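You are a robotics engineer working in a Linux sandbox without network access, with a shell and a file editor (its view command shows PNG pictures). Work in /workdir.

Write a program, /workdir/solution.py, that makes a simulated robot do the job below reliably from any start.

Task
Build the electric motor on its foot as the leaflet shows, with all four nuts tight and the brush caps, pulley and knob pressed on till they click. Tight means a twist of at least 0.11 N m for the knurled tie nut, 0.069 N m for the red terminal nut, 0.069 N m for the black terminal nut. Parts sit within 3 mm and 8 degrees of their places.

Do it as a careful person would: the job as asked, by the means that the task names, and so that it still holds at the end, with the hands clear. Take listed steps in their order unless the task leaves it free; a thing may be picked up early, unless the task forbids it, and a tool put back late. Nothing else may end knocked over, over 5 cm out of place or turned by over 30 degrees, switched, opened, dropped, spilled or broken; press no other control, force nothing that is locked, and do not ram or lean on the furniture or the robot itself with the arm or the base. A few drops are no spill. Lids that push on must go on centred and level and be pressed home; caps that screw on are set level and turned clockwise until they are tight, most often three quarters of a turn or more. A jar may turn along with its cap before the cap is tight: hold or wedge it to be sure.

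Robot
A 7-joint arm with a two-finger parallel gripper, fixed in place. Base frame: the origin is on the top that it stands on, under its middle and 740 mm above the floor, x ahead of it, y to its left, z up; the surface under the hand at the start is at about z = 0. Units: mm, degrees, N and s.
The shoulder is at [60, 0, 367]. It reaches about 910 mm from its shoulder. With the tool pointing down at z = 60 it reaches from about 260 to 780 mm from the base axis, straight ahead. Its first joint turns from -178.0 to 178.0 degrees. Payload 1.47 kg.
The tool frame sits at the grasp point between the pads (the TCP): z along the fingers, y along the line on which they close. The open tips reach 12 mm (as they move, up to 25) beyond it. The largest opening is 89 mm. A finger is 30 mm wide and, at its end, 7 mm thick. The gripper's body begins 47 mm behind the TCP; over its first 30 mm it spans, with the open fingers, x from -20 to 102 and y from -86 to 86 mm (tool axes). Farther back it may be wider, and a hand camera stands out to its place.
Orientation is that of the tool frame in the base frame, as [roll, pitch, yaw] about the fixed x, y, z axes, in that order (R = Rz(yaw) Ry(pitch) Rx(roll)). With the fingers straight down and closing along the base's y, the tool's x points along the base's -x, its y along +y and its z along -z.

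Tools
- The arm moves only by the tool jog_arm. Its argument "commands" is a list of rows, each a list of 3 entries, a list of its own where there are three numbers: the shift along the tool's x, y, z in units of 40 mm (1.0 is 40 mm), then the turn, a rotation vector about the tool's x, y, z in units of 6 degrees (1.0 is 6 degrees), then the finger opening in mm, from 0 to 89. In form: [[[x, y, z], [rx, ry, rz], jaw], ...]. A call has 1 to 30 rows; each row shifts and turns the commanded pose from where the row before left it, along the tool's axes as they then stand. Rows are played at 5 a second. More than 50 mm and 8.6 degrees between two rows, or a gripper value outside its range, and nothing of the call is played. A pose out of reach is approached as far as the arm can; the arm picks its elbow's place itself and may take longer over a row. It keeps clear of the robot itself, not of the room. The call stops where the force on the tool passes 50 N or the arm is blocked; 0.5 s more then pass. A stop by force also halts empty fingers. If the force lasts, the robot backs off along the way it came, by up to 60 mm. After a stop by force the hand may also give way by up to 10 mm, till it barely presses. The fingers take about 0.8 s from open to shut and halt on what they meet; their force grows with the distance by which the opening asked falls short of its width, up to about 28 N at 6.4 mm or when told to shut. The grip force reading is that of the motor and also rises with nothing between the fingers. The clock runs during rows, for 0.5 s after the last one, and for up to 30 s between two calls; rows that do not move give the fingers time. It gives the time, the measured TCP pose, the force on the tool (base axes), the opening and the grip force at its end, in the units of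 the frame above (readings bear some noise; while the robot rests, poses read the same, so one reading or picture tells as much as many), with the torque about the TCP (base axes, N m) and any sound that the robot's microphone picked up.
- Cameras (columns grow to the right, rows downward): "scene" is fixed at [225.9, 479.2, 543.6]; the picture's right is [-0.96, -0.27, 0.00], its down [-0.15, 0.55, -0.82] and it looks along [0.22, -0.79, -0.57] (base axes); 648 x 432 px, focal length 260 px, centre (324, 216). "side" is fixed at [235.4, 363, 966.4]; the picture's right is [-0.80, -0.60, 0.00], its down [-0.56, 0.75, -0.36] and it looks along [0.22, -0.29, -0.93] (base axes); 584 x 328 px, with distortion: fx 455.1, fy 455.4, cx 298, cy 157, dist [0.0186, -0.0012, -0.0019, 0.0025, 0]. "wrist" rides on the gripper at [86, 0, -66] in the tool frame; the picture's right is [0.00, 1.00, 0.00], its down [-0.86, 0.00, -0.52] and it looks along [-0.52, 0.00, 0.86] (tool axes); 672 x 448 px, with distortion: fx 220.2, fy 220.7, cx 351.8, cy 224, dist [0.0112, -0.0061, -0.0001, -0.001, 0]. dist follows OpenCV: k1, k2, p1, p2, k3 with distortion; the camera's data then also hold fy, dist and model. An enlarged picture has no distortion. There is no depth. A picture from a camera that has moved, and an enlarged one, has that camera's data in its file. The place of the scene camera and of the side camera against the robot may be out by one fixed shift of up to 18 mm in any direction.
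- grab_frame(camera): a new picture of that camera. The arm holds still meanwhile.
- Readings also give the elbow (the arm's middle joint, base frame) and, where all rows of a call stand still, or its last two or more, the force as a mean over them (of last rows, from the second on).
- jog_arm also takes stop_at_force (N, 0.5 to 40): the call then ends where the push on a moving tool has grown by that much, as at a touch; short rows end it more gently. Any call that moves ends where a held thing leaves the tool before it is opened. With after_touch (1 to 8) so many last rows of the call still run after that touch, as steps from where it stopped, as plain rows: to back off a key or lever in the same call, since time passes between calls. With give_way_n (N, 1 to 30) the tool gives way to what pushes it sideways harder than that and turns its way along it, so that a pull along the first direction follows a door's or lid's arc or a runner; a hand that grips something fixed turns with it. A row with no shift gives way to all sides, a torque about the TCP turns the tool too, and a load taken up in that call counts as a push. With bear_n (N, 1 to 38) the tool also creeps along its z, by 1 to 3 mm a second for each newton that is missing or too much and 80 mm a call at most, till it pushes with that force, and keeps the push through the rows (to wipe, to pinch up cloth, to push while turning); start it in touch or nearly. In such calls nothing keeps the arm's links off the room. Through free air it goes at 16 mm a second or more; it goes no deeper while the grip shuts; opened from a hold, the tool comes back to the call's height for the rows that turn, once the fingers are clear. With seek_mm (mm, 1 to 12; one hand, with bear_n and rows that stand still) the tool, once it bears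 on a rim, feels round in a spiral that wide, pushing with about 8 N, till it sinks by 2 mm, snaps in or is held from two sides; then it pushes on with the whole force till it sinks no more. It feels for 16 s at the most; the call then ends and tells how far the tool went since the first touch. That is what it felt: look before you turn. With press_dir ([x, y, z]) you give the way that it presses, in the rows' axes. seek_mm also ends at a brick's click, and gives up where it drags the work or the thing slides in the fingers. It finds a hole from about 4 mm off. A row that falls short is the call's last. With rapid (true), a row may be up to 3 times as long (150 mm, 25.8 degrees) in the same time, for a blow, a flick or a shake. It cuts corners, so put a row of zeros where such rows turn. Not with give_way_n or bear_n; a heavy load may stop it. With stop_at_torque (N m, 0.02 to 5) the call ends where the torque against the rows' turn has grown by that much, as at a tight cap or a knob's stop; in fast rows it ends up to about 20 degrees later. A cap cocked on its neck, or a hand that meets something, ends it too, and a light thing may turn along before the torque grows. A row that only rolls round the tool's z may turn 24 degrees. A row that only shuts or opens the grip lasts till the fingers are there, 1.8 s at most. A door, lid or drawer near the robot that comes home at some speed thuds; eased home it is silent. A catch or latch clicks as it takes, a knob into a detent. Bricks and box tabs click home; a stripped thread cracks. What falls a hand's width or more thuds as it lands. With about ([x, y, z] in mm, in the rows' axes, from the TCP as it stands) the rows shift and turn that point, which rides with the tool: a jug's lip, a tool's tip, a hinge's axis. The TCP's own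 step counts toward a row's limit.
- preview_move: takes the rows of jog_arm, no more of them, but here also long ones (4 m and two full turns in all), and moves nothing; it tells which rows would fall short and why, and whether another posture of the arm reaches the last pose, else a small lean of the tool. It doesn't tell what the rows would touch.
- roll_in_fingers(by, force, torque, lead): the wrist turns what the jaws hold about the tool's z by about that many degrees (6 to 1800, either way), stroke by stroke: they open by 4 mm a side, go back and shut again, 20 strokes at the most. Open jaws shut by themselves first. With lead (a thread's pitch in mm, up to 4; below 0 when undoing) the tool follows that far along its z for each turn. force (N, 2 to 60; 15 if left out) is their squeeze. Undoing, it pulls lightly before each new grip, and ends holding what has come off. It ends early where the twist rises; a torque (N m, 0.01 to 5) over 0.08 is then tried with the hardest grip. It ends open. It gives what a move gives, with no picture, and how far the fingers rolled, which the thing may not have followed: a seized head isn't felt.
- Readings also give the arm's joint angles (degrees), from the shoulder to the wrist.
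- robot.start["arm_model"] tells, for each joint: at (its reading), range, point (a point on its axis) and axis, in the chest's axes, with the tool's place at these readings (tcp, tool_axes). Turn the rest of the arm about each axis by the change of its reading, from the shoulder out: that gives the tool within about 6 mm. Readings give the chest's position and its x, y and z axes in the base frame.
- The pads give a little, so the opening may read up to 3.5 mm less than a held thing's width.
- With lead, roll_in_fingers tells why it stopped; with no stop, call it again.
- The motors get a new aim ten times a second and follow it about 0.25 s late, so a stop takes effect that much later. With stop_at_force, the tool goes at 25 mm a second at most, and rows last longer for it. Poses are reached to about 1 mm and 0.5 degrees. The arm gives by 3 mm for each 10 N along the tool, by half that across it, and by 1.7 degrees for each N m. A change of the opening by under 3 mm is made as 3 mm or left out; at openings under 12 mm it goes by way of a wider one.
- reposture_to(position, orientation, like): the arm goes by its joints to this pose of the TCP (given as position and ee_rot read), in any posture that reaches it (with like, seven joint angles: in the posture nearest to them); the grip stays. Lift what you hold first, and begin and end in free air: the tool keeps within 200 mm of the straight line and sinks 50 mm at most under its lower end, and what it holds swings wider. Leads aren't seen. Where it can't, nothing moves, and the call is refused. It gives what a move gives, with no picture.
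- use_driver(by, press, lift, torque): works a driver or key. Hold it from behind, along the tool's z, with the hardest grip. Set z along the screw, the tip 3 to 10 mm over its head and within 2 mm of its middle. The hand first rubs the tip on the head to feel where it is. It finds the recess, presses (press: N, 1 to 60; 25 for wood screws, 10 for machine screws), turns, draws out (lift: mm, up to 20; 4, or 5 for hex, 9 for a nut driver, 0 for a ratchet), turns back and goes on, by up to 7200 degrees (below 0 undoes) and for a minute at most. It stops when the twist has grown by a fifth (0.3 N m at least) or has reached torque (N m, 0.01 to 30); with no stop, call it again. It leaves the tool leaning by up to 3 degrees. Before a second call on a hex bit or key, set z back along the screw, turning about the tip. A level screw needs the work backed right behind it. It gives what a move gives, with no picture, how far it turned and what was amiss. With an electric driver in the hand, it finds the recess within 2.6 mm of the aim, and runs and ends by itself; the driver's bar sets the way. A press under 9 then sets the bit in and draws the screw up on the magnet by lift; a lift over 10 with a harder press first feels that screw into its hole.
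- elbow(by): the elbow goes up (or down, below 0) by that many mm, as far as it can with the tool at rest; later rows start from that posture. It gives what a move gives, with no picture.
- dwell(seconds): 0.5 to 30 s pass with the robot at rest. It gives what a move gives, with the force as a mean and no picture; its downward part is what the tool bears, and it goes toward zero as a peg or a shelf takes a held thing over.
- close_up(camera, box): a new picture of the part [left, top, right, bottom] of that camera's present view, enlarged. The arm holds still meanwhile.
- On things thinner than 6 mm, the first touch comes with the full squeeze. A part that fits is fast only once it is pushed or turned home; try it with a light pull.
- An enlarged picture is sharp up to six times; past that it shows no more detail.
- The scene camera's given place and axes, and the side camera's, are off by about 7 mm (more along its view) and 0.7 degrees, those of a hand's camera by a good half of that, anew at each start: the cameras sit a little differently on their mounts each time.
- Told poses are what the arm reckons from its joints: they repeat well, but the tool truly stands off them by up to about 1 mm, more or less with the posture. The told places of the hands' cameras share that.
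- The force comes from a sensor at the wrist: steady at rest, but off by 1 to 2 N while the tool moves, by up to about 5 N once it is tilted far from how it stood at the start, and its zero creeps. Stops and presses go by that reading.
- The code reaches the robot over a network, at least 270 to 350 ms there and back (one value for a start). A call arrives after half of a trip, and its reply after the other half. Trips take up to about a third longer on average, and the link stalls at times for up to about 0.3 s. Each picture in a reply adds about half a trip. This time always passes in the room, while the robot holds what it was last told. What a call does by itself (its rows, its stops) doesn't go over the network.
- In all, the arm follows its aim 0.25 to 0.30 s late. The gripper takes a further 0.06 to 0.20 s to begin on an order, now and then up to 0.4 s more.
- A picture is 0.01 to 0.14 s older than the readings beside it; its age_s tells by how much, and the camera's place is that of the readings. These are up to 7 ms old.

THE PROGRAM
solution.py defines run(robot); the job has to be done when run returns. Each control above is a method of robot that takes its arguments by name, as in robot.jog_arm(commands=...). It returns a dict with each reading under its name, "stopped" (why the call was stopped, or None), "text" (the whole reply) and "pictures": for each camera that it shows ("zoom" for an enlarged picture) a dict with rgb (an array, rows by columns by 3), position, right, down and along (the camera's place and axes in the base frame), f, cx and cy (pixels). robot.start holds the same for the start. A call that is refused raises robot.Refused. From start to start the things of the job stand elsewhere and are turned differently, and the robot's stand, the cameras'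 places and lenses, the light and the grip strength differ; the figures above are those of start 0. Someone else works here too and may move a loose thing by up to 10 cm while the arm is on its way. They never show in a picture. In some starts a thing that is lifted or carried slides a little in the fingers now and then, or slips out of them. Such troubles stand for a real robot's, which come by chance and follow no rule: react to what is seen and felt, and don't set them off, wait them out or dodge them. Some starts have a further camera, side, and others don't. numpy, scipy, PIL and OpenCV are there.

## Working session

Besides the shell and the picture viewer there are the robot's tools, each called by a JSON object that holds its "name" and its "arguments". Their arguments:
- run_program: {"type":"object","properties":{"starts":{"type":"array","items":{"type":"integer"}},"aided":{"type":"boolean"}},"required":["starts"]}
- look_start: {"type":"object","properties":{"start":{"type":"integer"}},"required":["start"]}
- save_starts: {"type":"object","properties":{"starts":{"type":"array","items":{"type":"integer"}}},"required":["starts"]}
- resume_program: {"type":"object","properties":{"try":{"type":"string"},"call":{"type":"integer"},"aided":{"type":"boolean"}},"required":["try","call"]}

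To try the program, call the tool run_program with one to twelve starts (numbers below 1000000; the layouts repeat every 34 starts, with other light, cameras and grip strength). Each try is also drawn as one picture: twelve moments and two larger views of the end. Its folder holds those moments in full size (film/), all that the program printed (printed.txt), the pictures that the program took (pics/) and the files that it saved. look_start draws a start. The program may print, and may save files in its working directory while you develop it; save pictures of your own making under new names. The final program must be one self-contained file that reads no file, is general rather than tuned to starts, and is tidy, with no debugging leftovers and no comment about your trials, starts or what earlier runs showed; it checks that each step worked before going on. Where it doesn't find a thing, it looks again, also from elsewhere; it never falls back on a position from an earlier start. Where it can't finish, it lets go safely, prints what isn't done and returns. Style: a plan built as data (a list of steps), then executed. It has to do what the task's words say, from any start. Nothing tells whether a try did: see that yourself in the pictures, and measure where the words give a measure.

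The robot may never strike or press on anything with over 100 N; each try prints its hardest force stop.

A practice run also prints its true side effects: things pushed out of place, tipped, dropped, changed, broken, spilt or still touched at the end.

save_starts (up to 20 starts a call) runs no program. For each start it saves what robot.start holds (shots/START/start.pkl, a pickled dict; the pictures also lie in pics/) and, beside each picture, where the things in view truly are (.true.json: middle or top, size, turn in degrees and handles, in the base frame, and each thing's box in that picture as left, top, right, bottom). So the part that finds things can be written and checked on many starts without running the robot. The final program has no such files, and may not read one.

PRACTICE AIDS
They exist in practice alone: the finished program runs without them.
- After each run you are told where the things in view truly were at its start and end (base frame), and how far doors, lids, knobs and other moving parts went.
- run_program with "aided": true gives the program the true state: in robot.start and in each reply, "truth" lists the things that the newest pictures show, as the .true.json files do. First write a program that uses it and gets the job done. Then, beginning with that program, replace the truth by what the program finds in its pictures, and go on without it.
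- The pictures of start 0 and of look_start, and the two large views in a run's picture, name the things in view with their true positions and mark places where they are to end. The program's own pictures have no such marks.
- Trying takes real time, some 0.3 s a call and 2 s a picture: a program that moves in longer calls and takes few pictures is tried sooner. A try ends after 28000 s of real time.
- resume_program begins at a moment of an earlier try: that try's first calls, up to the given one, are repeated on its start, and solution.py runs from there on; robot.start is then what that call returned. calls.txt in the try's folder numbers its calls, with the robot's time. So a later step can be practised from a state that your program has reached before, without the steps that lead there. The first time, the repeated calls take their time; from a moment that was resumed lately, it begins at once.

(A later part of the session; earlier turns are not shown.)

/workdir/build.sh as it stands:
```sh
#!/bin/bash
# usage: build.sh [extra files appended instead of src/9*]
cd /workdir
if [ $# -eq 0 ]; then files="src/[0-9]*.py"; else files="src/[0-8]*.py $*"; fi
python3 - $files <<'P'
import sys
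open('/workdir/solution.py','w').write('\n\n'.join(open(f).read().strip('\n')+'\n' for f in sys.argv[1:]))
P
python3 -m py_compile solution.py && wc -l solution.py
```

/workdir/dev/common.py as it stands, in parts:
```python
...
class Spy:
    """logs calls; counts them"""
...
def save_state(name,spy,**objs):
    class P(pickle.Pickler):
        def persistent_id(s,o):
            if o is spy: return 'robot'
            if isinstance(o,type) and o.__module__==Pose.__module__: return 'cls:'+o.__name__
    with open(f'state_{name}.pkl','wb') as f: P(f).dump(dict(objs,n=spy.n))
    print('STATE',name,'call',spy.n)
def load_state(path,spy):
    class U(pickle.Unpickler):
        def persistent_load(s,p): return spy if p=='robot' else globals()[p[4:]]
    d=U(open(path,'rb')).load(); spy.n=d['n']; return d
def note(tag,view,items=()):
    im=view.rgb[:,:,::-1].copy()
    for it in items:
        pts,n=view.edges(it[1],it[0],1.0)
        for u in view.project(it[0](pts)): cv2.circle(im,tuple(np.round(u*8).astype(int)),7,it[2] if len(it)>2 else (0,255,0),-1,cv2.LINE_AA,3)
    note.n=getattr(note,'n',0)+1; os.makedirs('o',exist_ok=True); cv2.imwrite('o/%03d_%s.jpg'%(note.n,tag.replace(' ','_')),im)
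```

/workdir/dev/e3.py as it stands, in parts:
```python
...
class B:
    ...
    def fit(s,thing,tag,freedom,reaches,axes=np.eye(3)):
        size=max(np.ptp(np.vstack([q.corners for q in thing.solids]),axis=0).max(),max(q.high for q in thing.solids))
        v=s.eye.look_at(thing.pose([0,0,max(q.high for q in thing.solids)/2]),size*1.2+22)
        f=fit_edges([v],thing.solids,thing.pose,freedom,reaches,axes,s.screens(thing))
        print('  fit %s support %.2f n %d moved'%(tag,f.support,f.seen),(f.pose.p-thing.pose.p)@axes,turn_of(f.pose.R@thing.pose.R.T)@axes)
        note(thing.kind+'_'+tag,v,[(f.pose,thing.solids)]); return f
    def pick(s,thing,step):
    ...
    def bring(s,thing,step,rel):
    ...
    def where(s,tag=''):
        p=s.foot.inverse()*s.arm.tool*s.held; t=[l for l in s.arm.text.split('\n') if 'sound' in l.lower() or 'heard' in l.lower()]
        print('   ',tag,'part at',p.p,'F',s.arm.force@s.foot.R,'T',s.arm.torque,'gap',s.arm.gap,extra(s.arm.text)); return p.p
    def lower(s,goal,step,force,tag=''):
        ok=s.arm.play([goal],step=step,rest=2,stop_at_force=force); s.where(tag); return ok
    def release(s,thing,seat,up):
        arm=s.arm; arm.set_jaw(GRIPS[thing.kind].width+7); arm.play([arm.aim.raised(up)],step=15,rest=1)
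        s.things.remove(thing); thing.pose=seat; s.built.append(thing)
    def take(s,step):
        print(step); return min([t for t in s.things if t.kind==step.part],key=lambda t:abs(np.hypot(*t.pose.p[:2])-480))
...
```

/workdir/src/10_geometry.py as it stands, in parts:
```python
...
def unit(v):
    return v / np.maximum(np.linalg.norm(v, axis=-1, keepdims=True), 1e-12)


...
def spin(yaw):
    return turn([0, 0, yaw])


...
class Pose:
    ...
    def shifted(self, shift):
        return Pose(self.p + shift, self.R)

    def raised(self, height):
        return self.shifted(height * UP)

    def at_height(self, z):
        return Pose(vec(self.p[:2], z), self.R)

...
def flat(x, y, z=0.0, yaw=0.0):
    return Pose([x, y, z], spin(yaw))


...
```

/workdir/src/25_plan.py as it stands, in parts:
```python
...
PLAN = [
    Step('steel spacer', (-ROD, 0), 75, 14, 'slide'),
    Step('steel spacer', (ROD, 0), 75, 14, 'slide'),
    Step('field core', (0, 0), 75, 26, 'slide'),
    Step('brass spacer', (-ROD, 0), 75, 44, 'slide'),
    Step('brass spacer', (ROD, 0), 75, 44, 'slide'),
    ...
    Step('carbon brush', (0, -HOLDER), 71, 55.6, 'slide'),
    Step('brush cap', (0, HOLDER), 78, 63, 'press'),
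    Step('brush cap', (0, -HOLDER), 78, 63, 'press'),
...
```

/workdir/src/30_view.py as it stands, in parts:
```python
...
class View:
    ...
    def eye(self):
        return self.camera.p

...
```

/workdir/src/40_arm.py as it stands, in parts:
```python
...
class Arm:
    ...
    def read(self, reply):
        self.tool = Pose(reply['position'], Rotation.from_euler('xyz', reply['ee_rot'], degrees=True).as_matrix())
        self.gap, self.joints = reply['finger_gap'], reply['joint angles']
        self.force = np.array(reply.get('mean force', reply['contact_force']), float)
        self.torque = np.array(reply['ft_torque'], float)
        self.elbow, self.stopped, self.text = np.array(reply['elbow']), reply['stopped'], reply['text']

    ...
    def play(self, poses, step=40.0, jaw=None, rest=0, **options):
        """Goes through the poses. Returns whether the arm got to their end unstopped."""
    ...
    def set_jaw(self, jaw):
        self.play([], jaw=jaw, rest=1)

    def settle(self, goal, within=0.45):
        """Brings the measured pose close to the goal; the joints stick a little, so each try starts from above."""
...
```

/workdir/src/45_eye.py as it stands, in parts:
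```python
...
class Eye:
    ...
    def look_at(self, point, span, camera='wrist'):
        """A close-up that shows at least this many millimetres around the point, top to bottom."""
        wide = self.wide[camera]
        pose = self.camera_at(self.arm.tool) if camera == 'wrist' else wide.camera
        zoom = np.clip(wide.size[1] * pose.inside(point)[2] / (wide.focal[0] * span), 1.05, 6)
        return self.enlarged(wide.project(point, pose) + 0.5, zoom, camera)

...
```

View /workdir/v/a.png

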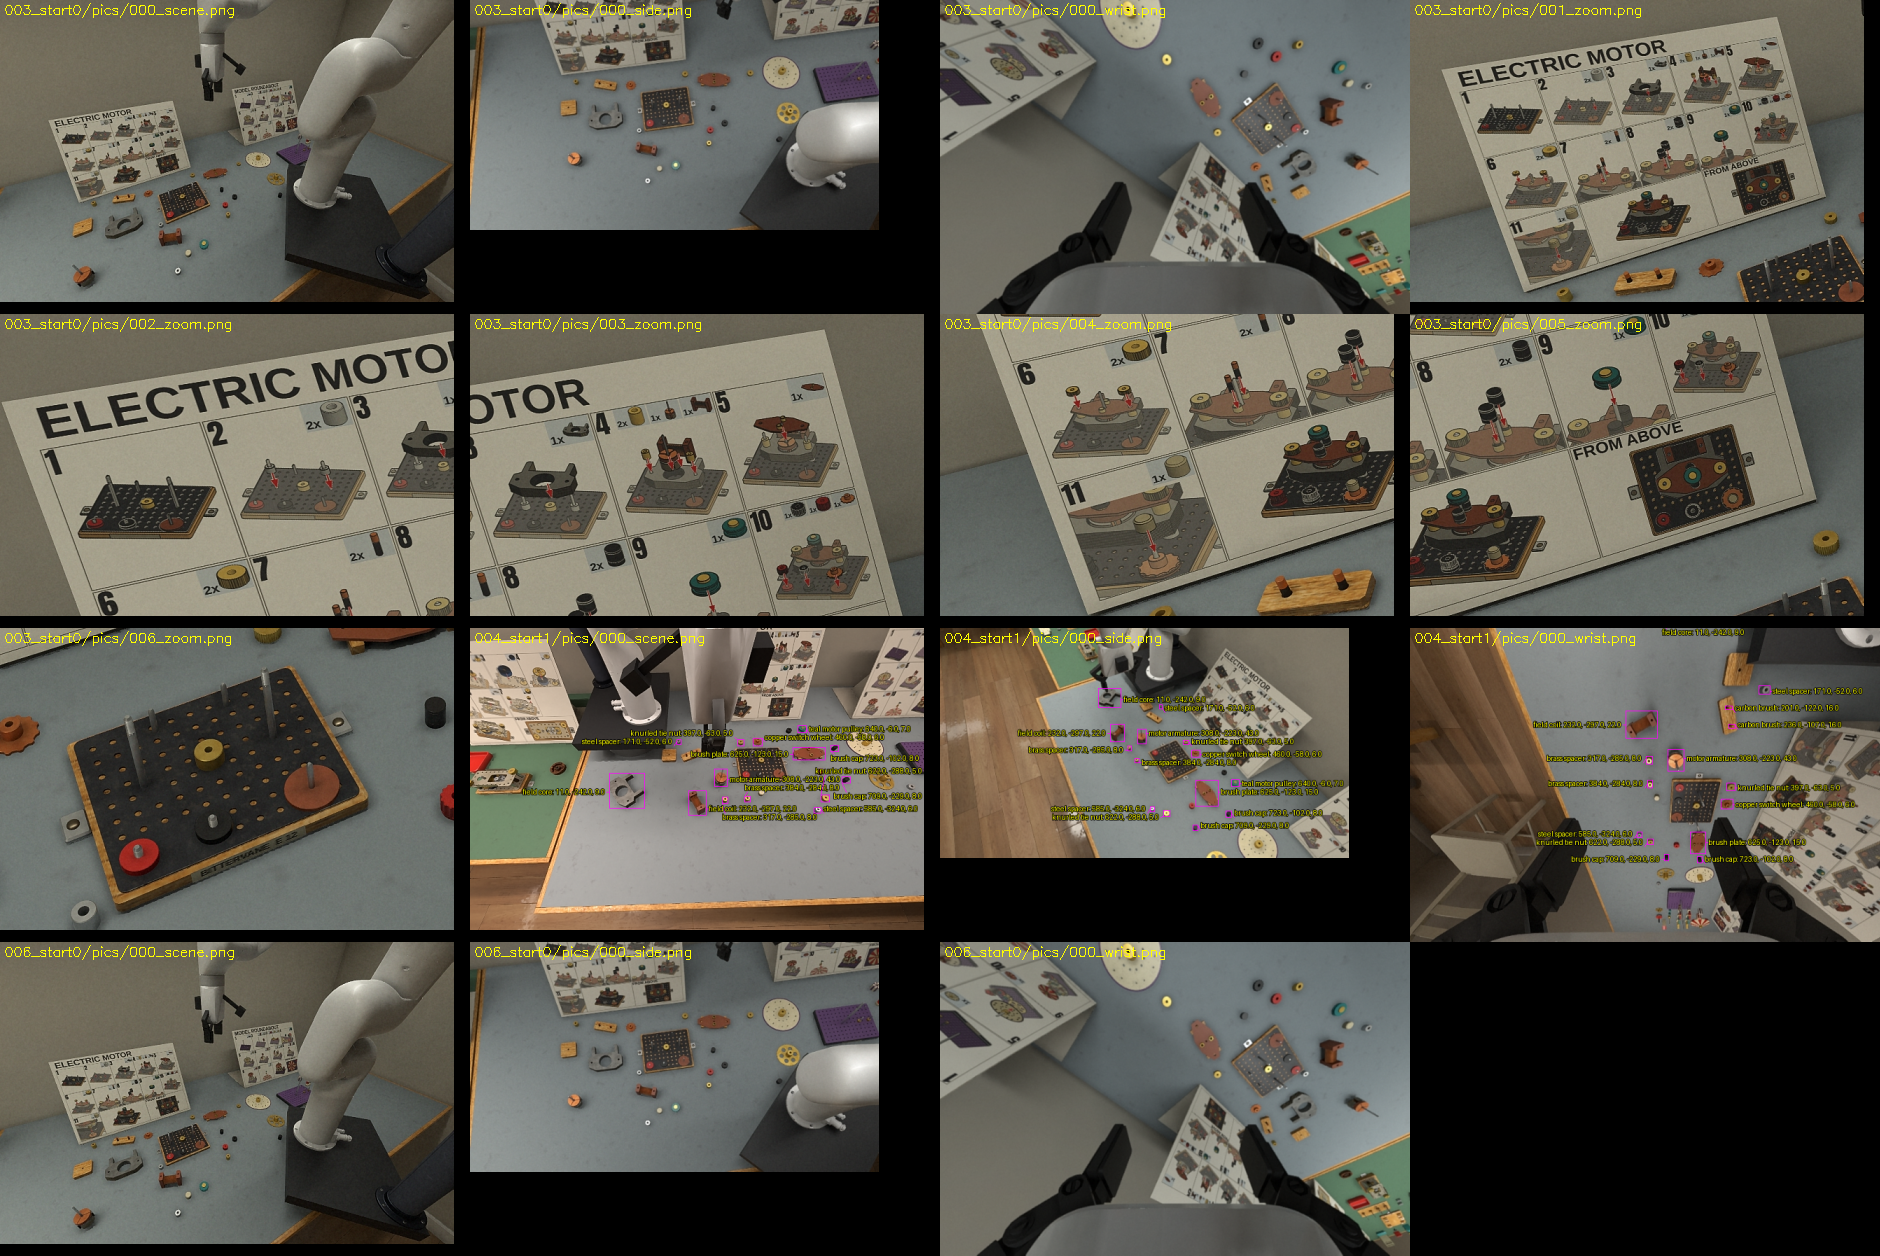

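```bash
cd /workdir; cat > dev/r.py <<'E'
def run(robot):
    robot=Spy(robot); b=load_state('/workdir/runs/017_start0/state_11.pkl',robot)['b']; arm=b.arm; arm.read(robot.start); arm.aim=arm.tool
    step=PLAN[12]; t=b.take(step); b.pick(t,step)
    arm.play([arm.tool.at_height(380)])
    cam=b.eye.wide['scene'].camera
    for z in ([-0.22,0.79,0.57],[-0.2,0.95,0.2]):
        z=unit(np.array(z)); x=unit(np.array([0,0,1.])-z[2]*z); R=np.stack([x,np.cross(z,x),z],1)
        p=cam([0,0,170])
        try:
            arm.read(robot.reposture_to(position=p.tolist(),orientation=Rotation.from_matrix(R).as_euler('xyz',degrees=True).tolist()))
        except robot.Refused as e: print(e); continue
        v=b.eye.look_at(arm.tool(b.held.p),50,'scene'); 
        im=np.clip((v.rgb/255.)**.5*400,0,255).astype(np.uint8); v.rgb=im; note('under',v)
E
./build.sh dev/common.py dev/e3.py dev/e4.py dev/r.py
```

```text
1053 solution.py
```

{"name": "resume_program", "arguments": {"try": "017_start0", "call": 440}}

```text
start 0: the program ran to its end; ended at 903 s after 13 calls; force stops 0; side effects: em brush cap0 is still touched; picture: runs/018_start0/film.png
truly, at the start (base frame, mm): steel spacer middle [511.0, 187.0, 6.0], turned -116.0 degrees; brass spacer middle [315.0, 92.0, 8.0], turned 31.0 degrees; steel spacer middle [393.0, 292.0, 6.0], turned 119.0 degrees; brass spacer middle [784.0, 182.0, 8.0], turned 110.0 degrees; field core middle [627.0, 214.0, 9.0], turned -136.0 degrees; field coil middle [453.0, 221.0, 22.0], turned -155.0 degrees; motor armature middle [602.0, 372.0, 43.0], turned 165.0 degrees; brush plate middle [425.0, -96.0, 15.0], turned -143.0 degrees; copper switch wheel middle [635.0, 82.0, 6.0], turned 75.0 degrees; knurled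 tie nut middle [515.0, -57.0, 5.0], turned -95.0 degrees; knurled tie nut middle [343.0, -189.0, 5.0], turned -62.0 degrees; brush cap middle [370.0, -12.0, 8.0], turned 119.0 degrees; brush cap middle [151.0, -48.0, 8.0], turned -77.0 degrees; teal motor pulley middle [356.0, 206.0, 7.0], turned 145.0 degrees; cream switch knob middle [388.0, 243.0, 7.0], turned 17.0 degrees; red terminal nut middle [336.0, 53.0, 6.0], turned 26.0 degrees
truly, at the end (base frame, mm): brass spacer middle [463.0, 43.0, 52.0], turned 104.0 degrees; field core middle [502.0, 64.0, 35.0], turned -135.0 degrees; field coil middle [522.0, 44.0, 36.0], turned 45.0 degrees; motor armature middle [493.0, 73.0, 59.0], turned 134.0 degrees; brush plate middle [493.0, 73.0, 65.0], turned -135.0 degrees; carbon brush middle [484.0, 82.0, 68.0], turned 169.0 degrees; carbon brush middle [502.0, 64.0, 68.0], turned 169.0 degrees; copper switch wheel middle [635.0, 82.0, 6.0], turned 75.0 degrees; knurled tie nut middle [523.0, 102.0, 68.0], turned -106.0 degrees; knurled tie nut middle [463.0, 43.0, 68.0], turned -45.0 degrees; brush cap middle [259.0, 365.0, 451.0], turned -174.0 degrees; brush cap middle [151.0, -48.0, 8.0], turned -77.0 degrees; teal motor pulley middle [356.0, 206.0, 7.0], turned 145.0 degrees; cream switch knob middle [388.0, 243.0, 7.0], turned 17.0 degrees; red terminal nut middle [336.0, 53.0, 6.0], turned 26.0 degrees; black terminal nut middle [313.0, 7.0, 6.0], turned 176.0 degrees
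Step(part='brush cap', at=(0, 13.0), entry=78, seat=63, finish='press')
  grasp cost 12.2 heading 240 lean 0 aside 0 placecost 12.2
  fit hover support 0.86 n 102 moved [ 0.11 -0.12  0.  ] [0. 0. 0.]
  down True [ 0.09 -0.38  0.34] [-0.1  0.1  0.4]
  gap 14.4 [-0.07  0.07  0.47]
  fit closed support 0.99 n 75 moved [-0.1  -0.57  0.  ] [0. 0. 0.]
  held [-0.3   0.09 29.4 ] nominal [ 0.    0.   28.96]
  lifted 14.4 [-0.06  0.15  0.5 ]
  fit lifted support 0.92 n 76 moved [-0.63 -0.18  0.93] [-0.    0.69  0.  ]
it found no way there; nothing moved
```

```bash
cd /workdir; ls runs/018_start0/o; cp runs/018_start0/o/*under* v/a.jpg
```

```text
001_brush_cap_hover.jpg
002_brush_cap_closed.jpg
003_brush_cap_lifted.jpg
004_under.jpg
```

View /workdir/v/a.jpg

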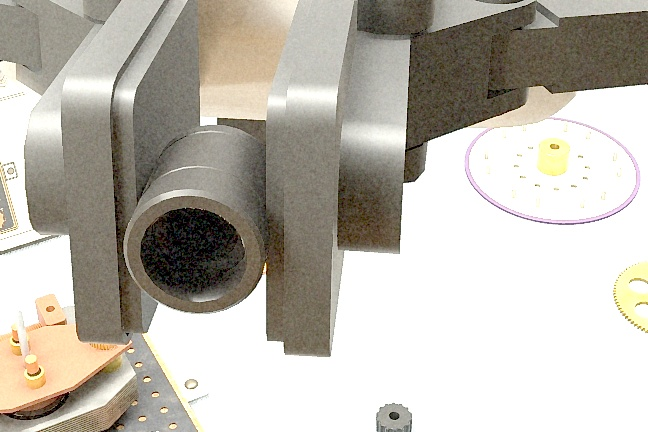

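```bash
cd /workdir; cat > dev/r.py <<'E'
def run(robot):
    robot=Spy(robot); b=load_state('/workdir/runs/017_start0/state_11.pkl',robot)['b']; arm=b.arm; arm.read(robot.start); arm.aim=arm.tool
    step=PLAN[12]; t=b.take(step); rel=b.pick(t,step); tool,seat=b.bring(t,step,rel); rise=step.entry-step.seat
    b.t=t; b.tool=tool; save_state('above',robot,b=b)
    for dx,dy in ((0,0),(.7,0),(0,-.7),(-.7,0),(0,.7),(.7,-.7),(1.4,0),(0,-1.4),(-1.4,0),(0,1.4)):
        T=tool.shifted(b.foot.R@[dx,dy,0])
        arm.play([T.raised(rise)],step=3,rest=1); arm.settle(T.raised(rise),.3)
        b.lower(T.raised(-1),1,3,'enter %.1f %.1f'%(dx,dy))
        arm.play([arm.aim.raised(3)],step=2)
E
./build.sh dev/common.py dev/e3.py dev/e4.py dev/r.py
```

```text
1049 solution.py
```

{"name": "resume_program", "arguments": {"try": "017_start0", "call": 440}}

```text
start 0: the program ran to its end; ended at 972 s after 57 calls; force stops 0; side effects: em brush cap0 is still touched; picture: runs/019_start0/film.png
truly, at the start (base frame, mm): steel spacer middle [511.0, 187.0, 6.0], turned -116.0 degrees; brass spacer middle [315.0, 92.0, 8.0], turned 31.0 degrees; steel spacer middle [393.0, 292.0, 6.0], turned 119.0 degrees; brass spacer middle [784.0, 182.0, 8.0], turned 110.0 degrees; field core middle [627.0, 214.0, 9.0], turned -136.0 degrees; field coil middle [453.0, 221.0, 22.0], turned -155.0 degrees; motor armature middle [602.0, 372.0, 43.0], turned 165.0 degrees; brush plate middle [425.0, -96.0, 15.0], turned -143.0 degrees; copper switch wheel middle [635.0, 82.0, 6.0], turned 75.0 degrees; knurled tie nut middle [515.0, -57.0, 5.0], turned -95.0 degrees; knurled tie nut middle [343.0, -189.0, 5.0], turned -62.0 degrees; brush cap middle [370.0, -12.0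, 8.0], turned 119.0 degrees; brush cap middle [151.0, -48.0, 8.0], turned -77.0 degrees; teal motor pulley middle [356.0, 206.0, 7.0], turned 145.0 degrees; cream switch knob middle [388.0, 243.0, 7.0], turned 17.0 degrees; red terminal nut middle [336.0, 53.0, 6.0], turned 26.0 degrees
truly, at the end (base frame, mm): brass spacer middle [522.0, 103.0, 52.0], turned 25.0 degrees; brass spacer middle [463.0, 43.0, 52.0], turned 104.0 degrees; field core middle [502.0, 64.0, 35.0], turned -135.0 degrees; field coil middle [522.0, 44.0, 36.0], turned 45.0 degrees; motor armature middle [493.0, 73.0, 59.0], turned 134.0 degrees; brush plate middle [493.0, 73.0, 65.0], turned -135.0 degrees; carbon brush middle [484.0, 82.0, 68.0], turned 169.0 degrees; carbon brush middle [502.0, 64.0, 68.0], turned 168.0 degrees; copper switch wheel middle [635.0, 82.0, 6.0], turned 75.0 degrees; knurled tie nut middle [523.0, 102.0, 68.0], turned -106.0 degrees; knurled tie nut middle [463.0, 43.0, 68.0], turned -45.0 degrees; brush cap middle [503.0, 63.0, 85.0], turned 85.0 degrees; brush cap middle [151.0, -48.0, 8.0], turned -77.0 degrees; teal motor pulley middle [356.0, 206.0, 7.0], turned 145.0 degrees; cream switch knob middle [388.0, 243.0, 7.0], turned 17.0 degrees; red terminal nut middle [336.0, 53.0, 6.0], turned 26.0 degrees
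Step(part='brush cap', at=(0, 13.0), entry=78, seat=63, finish='press')
  grasp cost 12.2 heading 240 lean 0 aside 0 placecost 12.2
  fit hover support 0.86 n 100 moved [0.22 0.06 0.  ] [0. 0. 0.]
  down True [-0.42 -0.36  1.04] [0.1 0.2 0.4]
  gap 14.4 [-0.01  0.09  0.31]
  fit closed support 0.98 n 74 moved [-0.26 -0.23  0.  ] [0. 0. 0.]
  held [-0.84  0.08 29.  ] nominal [ 0.    0.   28.96]
  lifted 14.4 [-0.07  0.13  0.27]
  fit lifted support 0.95 n 83 moved [-1.02  0.07  0.68] [ 0.    0.51 -0.  ]
  fit above support 0.98 n 85 moved [-1.03  0.11  1.04] [-0.   0.6 -0. ]
  holes 10 [0.03 0.05] [0.06 0.07]
STATE above call 454
    enter 0.0 0.0 part at [-0.29 12.96 70.7 ] F [ 0.07 -0.21  0.6 ] T [-0.07  0.07 -0.03] gap 14.4 ['stopped in row 11: FORCE']
    enter 0.7 0.0 part at [ 0.33 13.13 67.29] F [-0.49 -0.07  0.7 ] T [-0.1   0.04 -0.03] gap 14.4 ['stopped in row 14: FORCE']
    enter 0.0 -0.7 part at [ 0.14 12.31 67.19] F [-0.21  0.21  1.1 ] T [-0.11  0.02 -0.03] gap 14.4 ['stopped in row 13: FORCE']
    enter -0.7 0.0 part at [-0.87 13.05 74.89] F [-0.07 -0.35  1.6 ] T [-0.09  0.03 -0.04] gap 14.4 ['stopped in row 7: FORCE']
    enter 0.0 0.7 part at [-0.09 13.79 74.69] F [-0.21 -0.21  1.2 ] T [-0.07  0.03 -0.04] gap 14.4 ['stopped in row 5: FORCE']
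    enter 0.7 -0.7 part at [ 0.43 12.56 74.89] F [-0.28 -0.57  1.4 ] T [-0.11  0.03 -0.03] gap 14.4 ['stopped in row 7: FORCE']
    enter 1.4 0.0 part at [ 1.28 12.85 74.89] F [-0.42 -0.28  1.4 ] T [-0.11  0.   -0.03] gap 14.4 ['stopped in row 6: FORCE']
    enter 0.0 -1.4 part at [ 0.28 12.06 74.89] F [-0.14 -0.    1.  ] T [-0.07  0.02 -0.03] gap 14.4 ['stopped in row 6: FORCE']
    enter -1.4 0.0 part at [-1.91 13.4  74.99] F [-0.21 -0.35  1.4 ] T [-0.1   0.02 -0.04] gap 14.4 ['stopped in row 6: FORCE']
    enter 0.0 1.4 part at [-0.1  14.62 74.99] F [-0.14 -0.28  1.4 ] T [-0.08  0.02 -0.04] gap 14.4 ['stopped in row 6: FORCE']
```

```bash
cd /workdir; cat > dev/r.py <<'E'
def run(robot):
    robot=Spy(robot); b=load_state('/workdir/runs/019_start0/state_above.pkl',robot)['b']; arm=b.arm; arm.read(robot.start); arm.aim=arm.tool
    step=PLAN[12]; t=b.t; tool=b.tool; rise=step.entry-step.seat
    for mode,dx,dy in (('seek',-1,0),('own',-1,0),('own',0,1),('own',1,-1),('seek',1,1)):
        T=tool.shifted(b.foot.R@[dx,dy,0])
        arm.play([T.raised(rise)],step=3,rest=1); arm.settle(T.raised(rise),.3)
        b.lower(T.raised(-1),1,3,'enter %s %.1f %.1f'%(mode,dx,dy))
        for k in range(3):
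            if mode=='seek': arm.play([],rest=3,bear_n=4,seek_mm=2)
            else:
                c=arm.aim; a=np.arange(1,25); arm.play([c.shifted(r*spin(q*45)[:,0]) for q,r in zip(a,np.minimum(a*.1,1.5))],bear_n=2.5)
            if b.where('   '+mode)[2]<68: break
        arm.play([arm.aim.raised(13)],step=2)
    T=tool.shifted(b.foot.R@[.3,0,0])
    arm.play([T.raised(rise)],step=3,rest=1); arm.settle(T.raised(rise),.3)
    b.lower(T.raised(-1),1,3,'enter')
    for k in range(3):
        arm.play([],rest=3,bear_n=4,seek_mm=2)
        if b.where('   seek')[2]<68: break
    else: return
    for i in range(14):
        r=robot.jog_arm(commands=[[(arm.tool.R.T@[0,0,-1/40]).tolist(),[0,0,0],0]]+[[[0,0,0],[0,0,0],0]]*2); arm.read(r); z=b.where('push')
        if arm.force[2]>30: break
E
./build.sh dev/common.py dev/e3.py dev/e4.py dev/r.py
```

```text
1063 solution.py
```

{"name": "resume_program", "arguments": {"try": "019_start0", "call": 454}}

```text
start 0: the program ran to its end; ended at 1059 s after 56 calls; force stops 0; side effects: em brush cap0 is still touched; picture: runs/020_start0/film.png
truly, at the start (base frame, mm): steel spacer middle [511.0, 187.0, 6.0], turned -116.0 degrees; brass spacer middle [315.0, 92.0, 8.0], turned 31.0 degrees; steel spacer middle [393.0, 292.0, 6.0], turned 119.0 degrees; brass spacer middle [784.0, 182.0, 8.0], turned 110.0 degrees; field core middle [627.0, 214.0, 9.0], turned -136.0 degrees; field coil middle [453.0, 221.0, 22.0], turned -155.0 degrees; motor armature middle [602.0, 372.0, 43.0], turned 165.0 degrees; brush plate middle [425.0, -96.0, 15.0], turned -143.0 degrees; copper switch wheel middle [635.0, 82.0, 6.0], turned 75.0 degrees; knurled tie nut middle [515.0, -57.0, 5.0], turned -95.0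 degrees; knurled tie nut middle [343.0, -189.0, 5.0], turned -62.0 degrees; brush cap middle [370.0, -12.0, 8.0], turned 119.0 degrees; brush cap middle [151.0, -48.0, 8.0], turned -77.0 degrees; teal motor pulley middle [356.0, 206.0, 7.0], turned 145.0 degrees; cream switch knob middle [388.0, 243.0, 7.0], turned 17.0 degrees; red terminal nut middle [336.0, 53.0, 6.0], turned 26.0 degrees
truly, at the end (base frame, mm): brass spacer middle [522.0, 103.0, 52.0], turned 25.0 degrees; brass spacer middle [463.0, 43.0, 52.0], turned 104.0 degrees; field core middle [502.0, 64.0, 35.0], turned -135.0 degrees; field coil middle [522.0, 44.0, 36.0], turned 45.0 degrees; motor armature middle [493.0, 73.0, 59.0], turned 134.0 degrees; brush plate middle [493.0, 73.0, 65.0], turned -135.0 degrees; carbon brush middle [484.0, 82.0, 68.0], turned 169.0 degrees; carbon brush middle [502.0, 63.0, 68.0], turned 170.0 degrees; copper switch wheel middle [635.0, 82.0, 6.0], turned 75.0 degrees; knurled tie nut middle [523.0, 102.0, 68.0], turned -106.0 degrees; knurled tie nut middle [463.0, 43.0, 68.0], turned -45.0 degrees; brush cap middle [502.0, 64.0, 74.0], turned 85.0 degrees; brush cap middle [151.0, -48.0, 8.0], turned -77.0 degrees; teal motor pulley middle [356.0, 206.0, 7.0], turned 145.0 degrees; cream switch knob middle [388.0, 243.0, 7.0], turned 17.0 degrees; red terminal nut middle [336.0, 53.0, 6.0], turned 26.0 degrees
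0 -1.0 part at [ 0.65 12.67 74.79] F [-0.42 -0.28  1.5 ] T [-0.1   0.01 -0.04] gap 14.0 ['stopped in row 7: FORCE']
       own part at [ 0.07 13.41 74.79] F [-0.07 -0.5   1.6 ] T [-0.06  0.03 -0.04] gap 14.0 []
       own part at [-0.51 14.3  70.99] F [0.92 0.07 3.7 ] T [-0.1   0.09 -0.03] gap 14.0 []
       own part at [-0.44 15.01 70.79] F [ 1.64 -2.18  4.7 ] T [-0.07  0.12 -0.03] gap 14.0 []
    enter seek 1.0 1.0 part at [ 0.63 14.1  74.89] F [-0.14 -0.42  1.4 ] T [-0.09  0.02 -0.05] gap 14.0 ['stopped in row 7: FORCE']
       seek part at [ 0.23 12.89 67.2 ] F [-0.13 -0.44  3.86] T [-0.07  0.   -0.05] gap 14.0 ['the tool went since the first touch: [-0.5, 0.9, -7.5]', 'stopped in row 3: it sank and bears again, or is held from two sides; the commanded pose is now the measured one']
    enter part at [ 0.43 13.71 70.99] F [-0.42 -0.14  1.  ] T [-0.1   0.01 -0.04] gap 14.0 ['stopped in row 9: FORCE']
       seek part at [ 0.52 12.52 67.19] F [-0.25 -0.4   4.12] T [-0.07 -0.02 -0.05] gap 14.0 ['the tool went since the first touch: [-0.8, 1.0, -3.6]', 'stopped in row 3: it sank and bears again, or is held from two sides; the commanded pose is now the measured one']
    push part at [ 0.32 12.54 67.09] F [ 0.24 -0.01  2.99] T [-0.08  0.01 -0.04] gap 14.0 []
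    push part at [-0.37 12.75 66.79] F [ 0.72 -0.5   5.19] T [-0.1   0.04 -0.04] gap 14.0 []
    push part at [-0.38 12.94 66.79] F [ 0.63 -0.37  6.93] T [-0.09  0.02 -0.04] gap 14.0 []
    push part at [-0.45 13.01 66.69] F [ 1.37 -0.92  9.27] T [-0.11  0.07 -0.05] gap 14.0 []
    push part at [ 0.06 12.89 66.29] F [ 2.22 -1.4  10.43] T [-0.11  0.1  -0.04] gap 14.0 ['heard: snap']
    push part at [ 0.1  12.9  66.29] F [ 4.37 -1.63 12.96] T [-0.18  0.13 -0.03] gap 14.0 []
    push part at [ 0.1  12.9  66.29] F [ 5.41 -2.27 15.57] T [-0.17  0.16 -0.03] gap 14.0 []
    push part at [ 0.1  12.9  66.19] F [ 6.3  -2.99 18.09] T [-0.15  0.2  -0.03] gap 14.0 []
    push part at [ 0.03 12.97 66.19] F [ 7.15 -3.69 20.59] T [-0.17  0.24 -0.03] gap 14.0 []
    push part at [ 0.04 12.92 66.19] F [ 7.95 -4.31 22.81] T [-0.18  0.24 -0.05] gap 14.0 []
    push part at [-0.02 12.96 66.19] F [ 7.44 -4.12 24.42] T [-0.17  0.24 -0.05] gap 14.0 []
    push part at [-0.03 12.99 65.99] F [ 9.63 -5.6  27.62] T [-0.17  0.28 -0.07] gap 14.0 []
    push part at [ 0.05 13.31 65.69] F [ 8.1  -4.58 26.44] T [-0.19  0.26 -0.07] gap 14.0 []
    push part at [ 0.05 13.31 65.59] F [ 8.98 -5.35 29.21] T [-0.18  0.3  -0.06] gap 14.0 []
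```

```bash
cd /workdir; head -14 runs/020_start0/printed.txt | cut -c1-330; grep -n "seek\|bear" -A1 runs/020_start0/calls_full.txt | cut -c1-200 | head -40
```

```text
    enter seek -1.0 0.0 part at [-1.87 13.22 74.99] F [-0.07 -0.07  1.4 ] T [-0.1   0.04 -0.03] gap 14.4 ['stopped in row 7: FORCE']
       seek part at [ 0.47 12.97 67.09] F [ 0.04 -0.14  4.01] T [-0.07  0.02 -0.02] gap 14.4 ['the tool went since the first touch: [-1.2, -1.3, -7.6]', 'stopped in row 3: it sank and bears again, or is held from two sides; the commanded pose is now the measured one']
    enter own -1.0 0.0 part at [-1.16 13.08 74.99] F [-0.07 -0.07  1.5 ] T [-0.07  0.04 -0.03] gap 14.4 ['stopped in row 7: FORCE']
       own part at [-1.53 13.98 74.39] F [ 1.28 -2.12  4.9 ] T [-0.1   0.11 -0.05] gap 14.4 []
       own part at [-2.59 14.75 74.99] F [ 1.   -1.69  2.4 ] T [-0.09  0.07 -0.03] gap 14.4 []
       own part at [-2.84 14.93 74.9 ] F [ 2.42 -2.53  3.  ] T [-0.08  0.13 -0.03] gap 14.4 []
    enter own 0.0 1.0 part at [ 0.56 13.34 78.69] F [-0.28 -0.28  0.3 ] T [-0.11  0.02 -0.04] gap 14.0 ['stopped in row 3: FORCE']
       own part at [ 0.64 14.35 74.69] F [-0.14 -0.85  1.9 ] T [-0.09  0.03 -0.03] gap 14.0 []
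       own part at [-0.5  14.91 74.69] F [ 0.64 -1.62  2.9 ] T [-0.06  0.06 -0.04] gap 14.0 []
       own part at [-0.91 15.37 70.8 ] F [ 2.56 -4.09  4.4 ] T [-0.07  0.12 -0.03] gap 14.0 []
    enter own 1.0 -1.0 part at [ 0.65 12.67 74.79] F [-0.42 -0.28  1.5 ] T [-0.1   0.01 -0.04] gap 14.0 ['stopped in row 7: FORCE']
       own part at [ 0.07 13.41 74.79] F [-0.07 -0.5   1.6 ] T [-0.06  0.03 -0.04] gap 14.0 []
       own part at [-0.51 14.3  70.99] F [0.92 0.07 3.7 ] T [-0.1   0.09 -0.03] gap 14.0 []
       own part at [-0.44 15.01 70.79] F [ 1.64 -2.18  4.7 ] T [-0.07  0.12 -0.03] gap 14.0 []
11:#460 jog_arm {'commands': 3, 'bear_n': 4, 'seek_mm': 2}
12:   time: 919.2 | position: [502.5, 62.8, 96.0] | ee_rot: [180.0, 0.1, -35.6] | contact_force: [0.5, 0.6, 1.2] | mean force: [-0.13, 0.07, 4.01] | ft_torque: [-0.07, 0.02, -0.02] | finger_gap: 14.4 
13-#461 jog_arm {'commands': 7}
--
19:#464 jog_arm {'commands': 24, 'bear_n': 2.5}
20-   time: 930.5 | position: [504.7, 63.5, 103.3] | ee_rot: [179.9, 0.2, -35.6] | contact_force: [-2.4, 0.6, 4.9] | ft_torque: [-0.1, 0.11, -0.05] | finger_gap: 14.4 | gripper_force: 27.9 | joint ang
21:#465 jog_arm {'commands': 24, 'bear_n': 2.5}
22-   time: 936.1 | position: [506.0, 63.7, 103.9] | ee_rot: [179.9, 0.2, -35.6] | contact_force: [-1.9, 0.5, 2.4] | ft_torque: [-0.09, 0.07, -0.03] | finger_gap: 14.4 | gripper_force: 27.7 | joint an
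23:#466 jog_arm {'commands': 24, 'bear_n': 2.5}
24-   time: 941.7 | position: [506.4, 63.8, 103.8] | ee_rot: [179.7, 0.3, -35.6] | contact_force: [-3.5, 0.1, 3.0] | ft_torque: [-0.08, 0.13, -0.03] | finger_gap: 14.4 | gripper_force: 27.7 | joint an
--
37:#473 jog_arm {'commands': 24, 'bear_n': 2.5}
38-   time: 957.0 | position: [503.5, 61.9, 103.6] | ee_rot: [179.5, 0.1, -36.1] | contact_force: [-0.5, 0.7, 1.9] | ft_torque: [-0.09, 0.03, -0.03] | finger_gap: 14.0 | gripper_force: 28.1 | joint an
39:#474 jog_arm {'commands': 24, 'bear_n': 2.5}
40-   time: 962.7 | position: [504.7, 62.3, 103.6] | ee_rot: [179.5, 0.1, -36.1] | contact_force: [-1.6, 0.7, 2.9] | ft_torque: [-0.06, 0.06, -0.04] | finger_gap: 14.0 | gripper_force: 27.6 | joint an
41:#475 jog_arm {'commands': 24, 'bear_n': 2.5}
42-   time: 968.3 | position: [505.4, 62.2, 99.7] | ee_rot: [179.5, 0.3, -36.1] | contact_force: [-4.7, 1.1, 4.4] | ft_torque: [-0.07, 0.12, -0.03] | finger_gap: 14.0 | gripper_force: 27.5 | joint ang
--
51:#480 jog_arm {'commands': 24, 'bear_n': 2.5}
52-   time: 981.3 | position: [503.0, 62.9, 103.7] | ee_rot: [179.9, -0.2, -35.6] | contact_force: [-0.3, 0.4, 1.6] | ft_torque: [-0.06, 0.03, -0.04] | finger_gap: 14.0 | gripper_force: 28.0 | joint a
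53:#481 jog_arm {'commands': 24, 'bear_n': 2.5}
54-   time: 987.0 | position: [504.0, 62.7, 99.9] | ee_rot: [179.9, -0.3, -35.7] | contact_force: [-0.6, -0.7, 3.7] | ft_torque: [-0.1, 0.09, -0.03] | finger_gap: 14.0 | gripper_force: 28.0 | joint an
55:#482 jog_arm {'commands': 24, 'bear_n': 2.5}
56-   time: 992.6 | position: [504.6, 62.1, 99.7] | ee_rot: [179.8, 0.0, -35.6] | contact_force: [-2.7, 0.4, 4.7] | ft_torque: [-0.07, 0.12, -0.03] | finger_gap: 14.0 | gripper_force: 28.4 | joint ang
--
69:#489 jog_arm {'commands': 3, 'bear_n': 4, 'seek_mm': 2}
70:   time: 1012.0 | position: [502.8, 63.2, 96.1] | ee_rot: [179.5, 0.2, -35.6] | contact_force: [0.5, 0.8, 1.1] | mean force: [-0.22, 0.4, 3.86] | ft_torque: [-0.07, 0.0, -0.05] | finger_gap: 14.0 |
71-#490 jog_arm {'commands': 7}
--
83:#496 jog_arm {'commands': 3, 'bear_n': 4, 'seek_mm': 2}
84:   time: 1039.2 | position: [502.0, 63.3, 96.1] | ee_rot: [179.8, -0.4, -36.4] | contact_force: [0.8, 0.2, 0.8] | mean force: [-0.11, 0.46, 4.12] | ft_torque: [-0.07, -0.02, -0.05] | finger_gap: 14
85-#497 jog_arm {'commands': 3}
```

```bash
cd /workdir
sed -i "s/78, 63, 'press'/79.6, 66, 'press'/" src/25_plan.py
cat > dev/e5.py <<'E'
def finish_press(s,step,t,tool):
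    arm=s.arm; rise=step.entry-step.seat
    s.lower(tool.raised(-1),1,3,'enter'); arm.set_jaw(0)
    for k in range(3):
        if s.where()[2]<step.seat+2: break
        arm.play([],rest=3,bear_n=4,seek_mm=2)
    for f in (8,12,16,20,25,30):
        arm.play([],rest=8,bear_n=f); s.where('bear %d'%f)
        if 'snap' in arm.text or 'click' in arm.text: break
    arm.play([],rest=8,bear_n=1); s.where('eased')
    s.release(t,s.foot*flat(*step.at,step.seat),35); s.fit(t,'placed',[1,1,2,0,0,0],(2,1.5,1,.6,.4),axes=s.foot.R)
def press(s,step):
    arm=s.arm; t=s.take(step); rel=s.pick(t,step); tool,seat=s.bring(t,step,rel); finish_press(s,step,t,tool)
E
cat > dev/r.py <<'E'
def run(robot):
    robot=Spy(robot); b=load_state('/workdir/runs/019_start0/state_above.pkl',robot)['b']; arm=b.arm; arm.read(robot.start); arm.aim=arm.tool
    finish_press(b,PLAN[12],b.t,b.tool.raised(3)); save_state('12',robot,b=b)
    print([(t.kind,t.pose.p) for t in b.things])
    for i in (13,14): press(b,PLAN[i]); save_state(str(i),robot,b=b)
E
./build.sh dev/common.py dev/e3.py dev/e4.py dev/e5.py dev/r.py
```

```text
1060 solution.py
```

{"name": "resume_program", "arguments": {"try": "019_start0", "call": 454}}

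```text
start 0: the program ran to its end; ended at 1034 s after 71 calls; force stops 0; side effects: none; picture: runs/021_start0/film.png
truly, at the start (base frame, mm): steel spacer middle [511.0, 187.0, 6.0], turned -116.0 degrees; brass spacer middle [315.0, 92.0, 8.0], turned 31.0 degrees; steel spacer middle [393.0, 292.0, 6.0], turned 119.0 degrees; brass spacer middle [784.0, 182.0, 8.0], turned 110.0 degrees; field core middle [627.0, 214.0, 9.0], turned -136.0 degrees; field coil middle [453.0, 221.0, 22.0], turned -155.0 degrees; motor armature middle [602.0, 372.0, 43.0], turned 165.0 degrees; brush plate middle [425.0, -96.0, 15.0], turned -143.0 degrees; copper switch wheel middle [635.0, 82.0, 6.0], turned 75.0 degrees; knurled tie nut middle [515.0, -57.0, 5.0], turned -95.0 degrees; knurled tie nut middle [343.0, -189.0, 5.0], turned -62.0 degrees; brush cap middle [370.0, -12.0, 8.0], turned 119.0 degrees; brush cap middle [151.0, -48.0, 8.0], turned -77.0 degrees; teal motor pulley middle [356.0, 206.0, 7.0], turned 145.0 degrees; cream switch knob middle [388.0, 243.0, 7.0], turned 17.0 degrees; red terminal nut middle [336.0, 53.0, 6.0], turned 26.0 degrees
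truly, at the end (base frame, mm): field core middle [502.0, 64.0, 35.0], turned -135.0 degrees; field coil middle [522.0, 44.0, 36.0], turned 45.0 degrees; motor armature middle [493.0, 73.0, 59.0], turned 133.0 degrees; brush plate middle [493.0, 73.0, 65.0], turned -135.0 degrees; carbon brush middle [483.0, 82.0, 68.0], turned 168.0 degrees; copper switch wheel middle [635.0, 82.0, 6.0], turned 75.0 degrees; knurled tie nut middle [523.0, 102.0, 68.0], turned -106.0 degrees; knurled tie nut middle [463.0, 43.0, 68.0], turned -45.0 degrees; brush cap middle [502.0, 64.0, 74.0], turned 86.0 degrees; brush cap middle [151.0, -48.0, 8.0], turned -77.0 degrees; teal motor pulley middle [493.0, 73.0, 99.0], turned 114.0 degrees; cream switch knob middle [388.0, 243.0, 7.0], turned 17.0 degrees; red terminal nut middle [336.0, 53.0, 6.0], turned 26.0 degrees; black terminal nut middle [313.0, 7.0, 6.0], turned 176.0 degrees; brush plate rest middle [425.0, -96.0, 5.0], turned -143.0 degrees; brush block middle [711.0, 135.0, 6.0], turned -153.0 degrees
-1.46   -3.08] nominal [-9.47 -0.   30.7 ]
  lifted 6.8 [0.14 0.01 0.07]
  fit lifted support 0.00 n 0 moved [0. 0. 0.] [0. 0. 0.]
  fit above support 0.00 n 0 moved [0. 0. 0.] [0. 0. 0.]
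    enter part at [ -0.37 -13.2   63.89] F [-0.22 -0.21  0.3 ] T [-0.08  0.04 -0.05] gap 6.8 []
     part at [ -0.37 -13.2   63.99] F [-0.14 -0.2   0.31] T [-0.08  0.02 -0.06] gap 0.0 []
    bear 8 part at [-9.62 -7.83 43.79] F [-0.39 -0.07  0.23] T [-0.08  0.03 -0.05] gap 0.0 []
    bear 12 part at [-23.41  -0.36  14.79] F [-0.45 -0.04  0.24] T [-0.1   0.02 -0.06] gap 0.0 []
    bear 16 part at [-42.02  10.62 -25.91] F [-0.45  0.03  0.16] T [-0.09  0.03 -0.05] gap 0.0 []
    bear 20 part at [-51.21  16.29 -30.75] F [ 4.67 -3.36 13.99] T [-0.11 -0.13 -0.08] gap 0.0 []
    bear 25 part at [-53.7   17.7  -31.35] F [ 7.55 -5.41 21.99] T [-0.08 -0.17 -0.07] gap 0.0 []
    bear 30 part at [-55.23  18.72 -31.86] F [ 9.41 -6.06 26.63] T [-0.1  -0.2  -0.09] gap 0.0 []
    eased part at [-47.92  13.83 -31.42] F [-1.35  0.91  6.93] T [-0.05 -0.01 -0.04] gap 0.0 []
  fit placed support 0.00 n 0 moved [0. 0. 0.] [0. 0. 0.]
STATE 13 call 496
Step(part='pulley', at=(0, 0), entry=102, seat=92, finish='press')
  grasp cost 1.0 heading 250 lean 0 aside 0 placecost 1.0
  fit hover support 0.87 n 234 moved [-0.22 -0.71  0.  ] [0. 0. 0.]
  down True [-0.88 -0.79 -0.65] [0.1 0.1 0.5]
  gap 26.0 [-0.01  0.24  0.3 ]
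  fit closed support 0.72 n 205 moved [ 0.19 -0.19  0.  ] [0. 0. 0.]
  held [ 0.52  0.   26.5 ] nominal [ 0.    0.   26.45]
  lifted 26.0 [-0.02  0.2   0.34]
  fit lifted support 0.89 n 206 moved [-1.36 -0.14  1.14] [ 0.   -1.13 -0.  ]
  fit above support 0.85 n 209 moved [-1.83  0.18  1.5 ] [ 0.   -1.18 -0.  ]
    enter part at [-0.66  0.11 93.59] F [-0.21 -0.35  0.9 ] T [-0.08  0.02 -0.04] gap 26.0 ['stopped in row 17: FORCE']
     part at [-0.66  0.11 93.59] F [-0.23 -0.25  0.72] T [-0.07  0.05 -0.03] gap 26.0 []
    bear 8 part at [-0.73  0.39 93.39] F [ 0.89 -1.28  7.3 ] T [-0.08  0.03 -0.04] gap 26.0 []
    bear 12 part at [-0.94  0.46 93.39] F [ 1.47 -1.8  11.35] T [-0.06  0.07 -0.04] gap 26.0 []
    bear 16 part at [-0.9   0.49 93.09] F [ 2.48 -2.51 15.5 ] T [-0.1   0.12 -0.04] gap 26.0 []
    bear 20 part at [-1.32  0.63 89.49] F [ 2.63 -2.68 17.92] T [-0.07  0.09 -0.01] gap 26.0 ['heard: snap']
    eased part at [-0.51  0.18 89.29] F [-0.72 -0.17  2.18] T [-0.02 -0.08 -0.03] gap 26.0 []
  fit placed support 0.90 n 235 moved [ 0.56 -0.51 -0.11] [0. 0. 0.]
STATE 14 call 525
```

```bash
cd /workdir; cut -c1-260 runs/021_start0/printed.txt | head -40
```

```text
    enter part at [-0.15 13.01 67.19] F [ 0.07 -0.35  0.8 ] T [-0.09  0.04 -0.04] gap 14.4 ['stopped in row 18: FORCE']
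     part at [-0.15 13.01 67.19] F [-0.03 -0.21  0.8 ] T [-0.09  0.05 -0.03] gap 14.4 []
    bear 8 part at [-0.36 13.22 66.89] F [ 2.24 -2.05  7.61] T [-0.08  0.13 -0.03] gap 14.4 []
    bear 12 part at [-0.02 12.76 65.79] F [ 3.8  -3.47 11.27] T [-0.13  0.16 -0.03] gap 14.4 ['heard: snap']
    eased part at [ 0.04 12.73 65.89] F [ 0.12 -0.62  1.75] T [-0.12  0.04 -0.04] gap 14.4 []
  fit placed support 0.88 n 102 moved [ 0.05 -0.26 -0.36] [0. 0. 0.]
STATE 12 call 462
[('switch wheel', array([635.,  82.,   0.])), ('brush cap', array([151., -48.,   0.])), ('pulley', array([356., 206.,   0.])), ('switch knob', array([388., 243.,   0.])), ('red nut', array([336.,  53.,   0.])), ('brush block', array([700., 132.,   0.])), ('bla
Step(part='brush cap', at=(0, -13.0), entry=79.6, seat=66, finish='press')
  grasp cost 557.0 heading 50 lean 28 aside 0 placecost 12.3
  fit hover support 0.00 n 0 moved [0. 0. 0.] [0. 0. 0.]
  down False [109.5  -57.65  28.05] [0.  0.1 0.2]
  gap 6.8 [0.04 0.09 0.26]
  fit closed support 0.00 n 0 moved [0. 0. 0.] [0. 0. 0.]
  held [-131.88   -1.46   -3.08] nominal [-9.47 -0.   30.7 ]
  lifted 6.8 [0.14 0.01 0.07]
  fit lifted support 0.00 n 0 moved [0. 0. 0.] [0. 0. 0.]
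  fit above support 0.00 n 0 moved [0. 0. 0.] [0. 0. 0.]
    enter part at [ -0.37 -13.2   63.89] F [-0.22 -0.21  0.3 ] T [-0.08  0.04 -0.05] gap 6.8 []
     part at [ -0.37 -13.2   63.99] F [-0.14 -0.2   0.31] T [-0.08  0.02 -0.06] gap 0.0 []
    bear 8 part at [-9.62 -7.83 43.79] F [-0.39 -0.07  0.23] T [-0.08  0.03 -0.05] gap 0.0 []
    bear 12 part at [-23.41  -0.36  14.79] F [-0.45 -0.04  0.24] T [-0.1   0.02 -0.06] gap 0.0 []
    bear 16 part at [-42.02  10.62 -25.91] F [-0.45  0.03  0.16] T [-0.09  0.03 -0.05] gap 0.0 []
    bear 20 part at [-51.21  16.29 -30.75] F [ 4.67 -3.36 13.99] T [-0.11 -0.13 -0.08] gap 0.0 []
    bear 25 part at [-53.7   17.7  -31.35] F [ 7.55 -5.41 21.99] T [-0.08 -0.17 -0.07] gap 0.0 []
    bear 30 part at [-55.23  18.72 -31.86] F [ 9.41 -6.06 26.63] T [-0.1  -0.2  -0.09] gap 0.0 []
    eased part at [-47.92  13.83 -31.42] F [-1.35  0.91  6.93] T [-0.05 -0.01 -0.04] gap 0.0 []
  fit placed support 0.00 n 0 moved [0. 0. 0.] [0. 0. 0.]
STATE 13 call 496
Step(part='pulley', at=(0, 0), entry=102, seat=92, finish='press')
  grasp cost 1.0 heading 250 lean 0 aside 0 placecost 1.0
  fit hover support 0.87 n 234 moved [-0.22 -0.71  0.  ] [0. 0. 0.]
  down True [-0.88 -0.79 -0.65] [0.1 0.1 0.5]
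  gap 26.0 [-0.01  0.24  0.3 ]
  fit closed support 0.72 n 205 moved [ 0.19 -0.19  0.  ] [0. 0. 0.]
  held [ 0.52  0.   26.5 ] nominal [ 0.    0.   26.45]
  lifted 26.0 [-0.02  0.2   0.34]
  fit lifted support 0.89 n 206 moved [-1.36 -0.14  1.14] [ 0.   -1.13 -0.  ]
  fit above support 0.85 n 209 moved [-1.83  0.18  1.5 ] [ 0.   -1.18 -0.  ]
    enter part at [-0.66  0.11 93.59] F [-0.21 -0.35  0.9 ] T [-0.08  0.02 -0.04] gap 26.0 ['stopped in row 17: FORCE']
```

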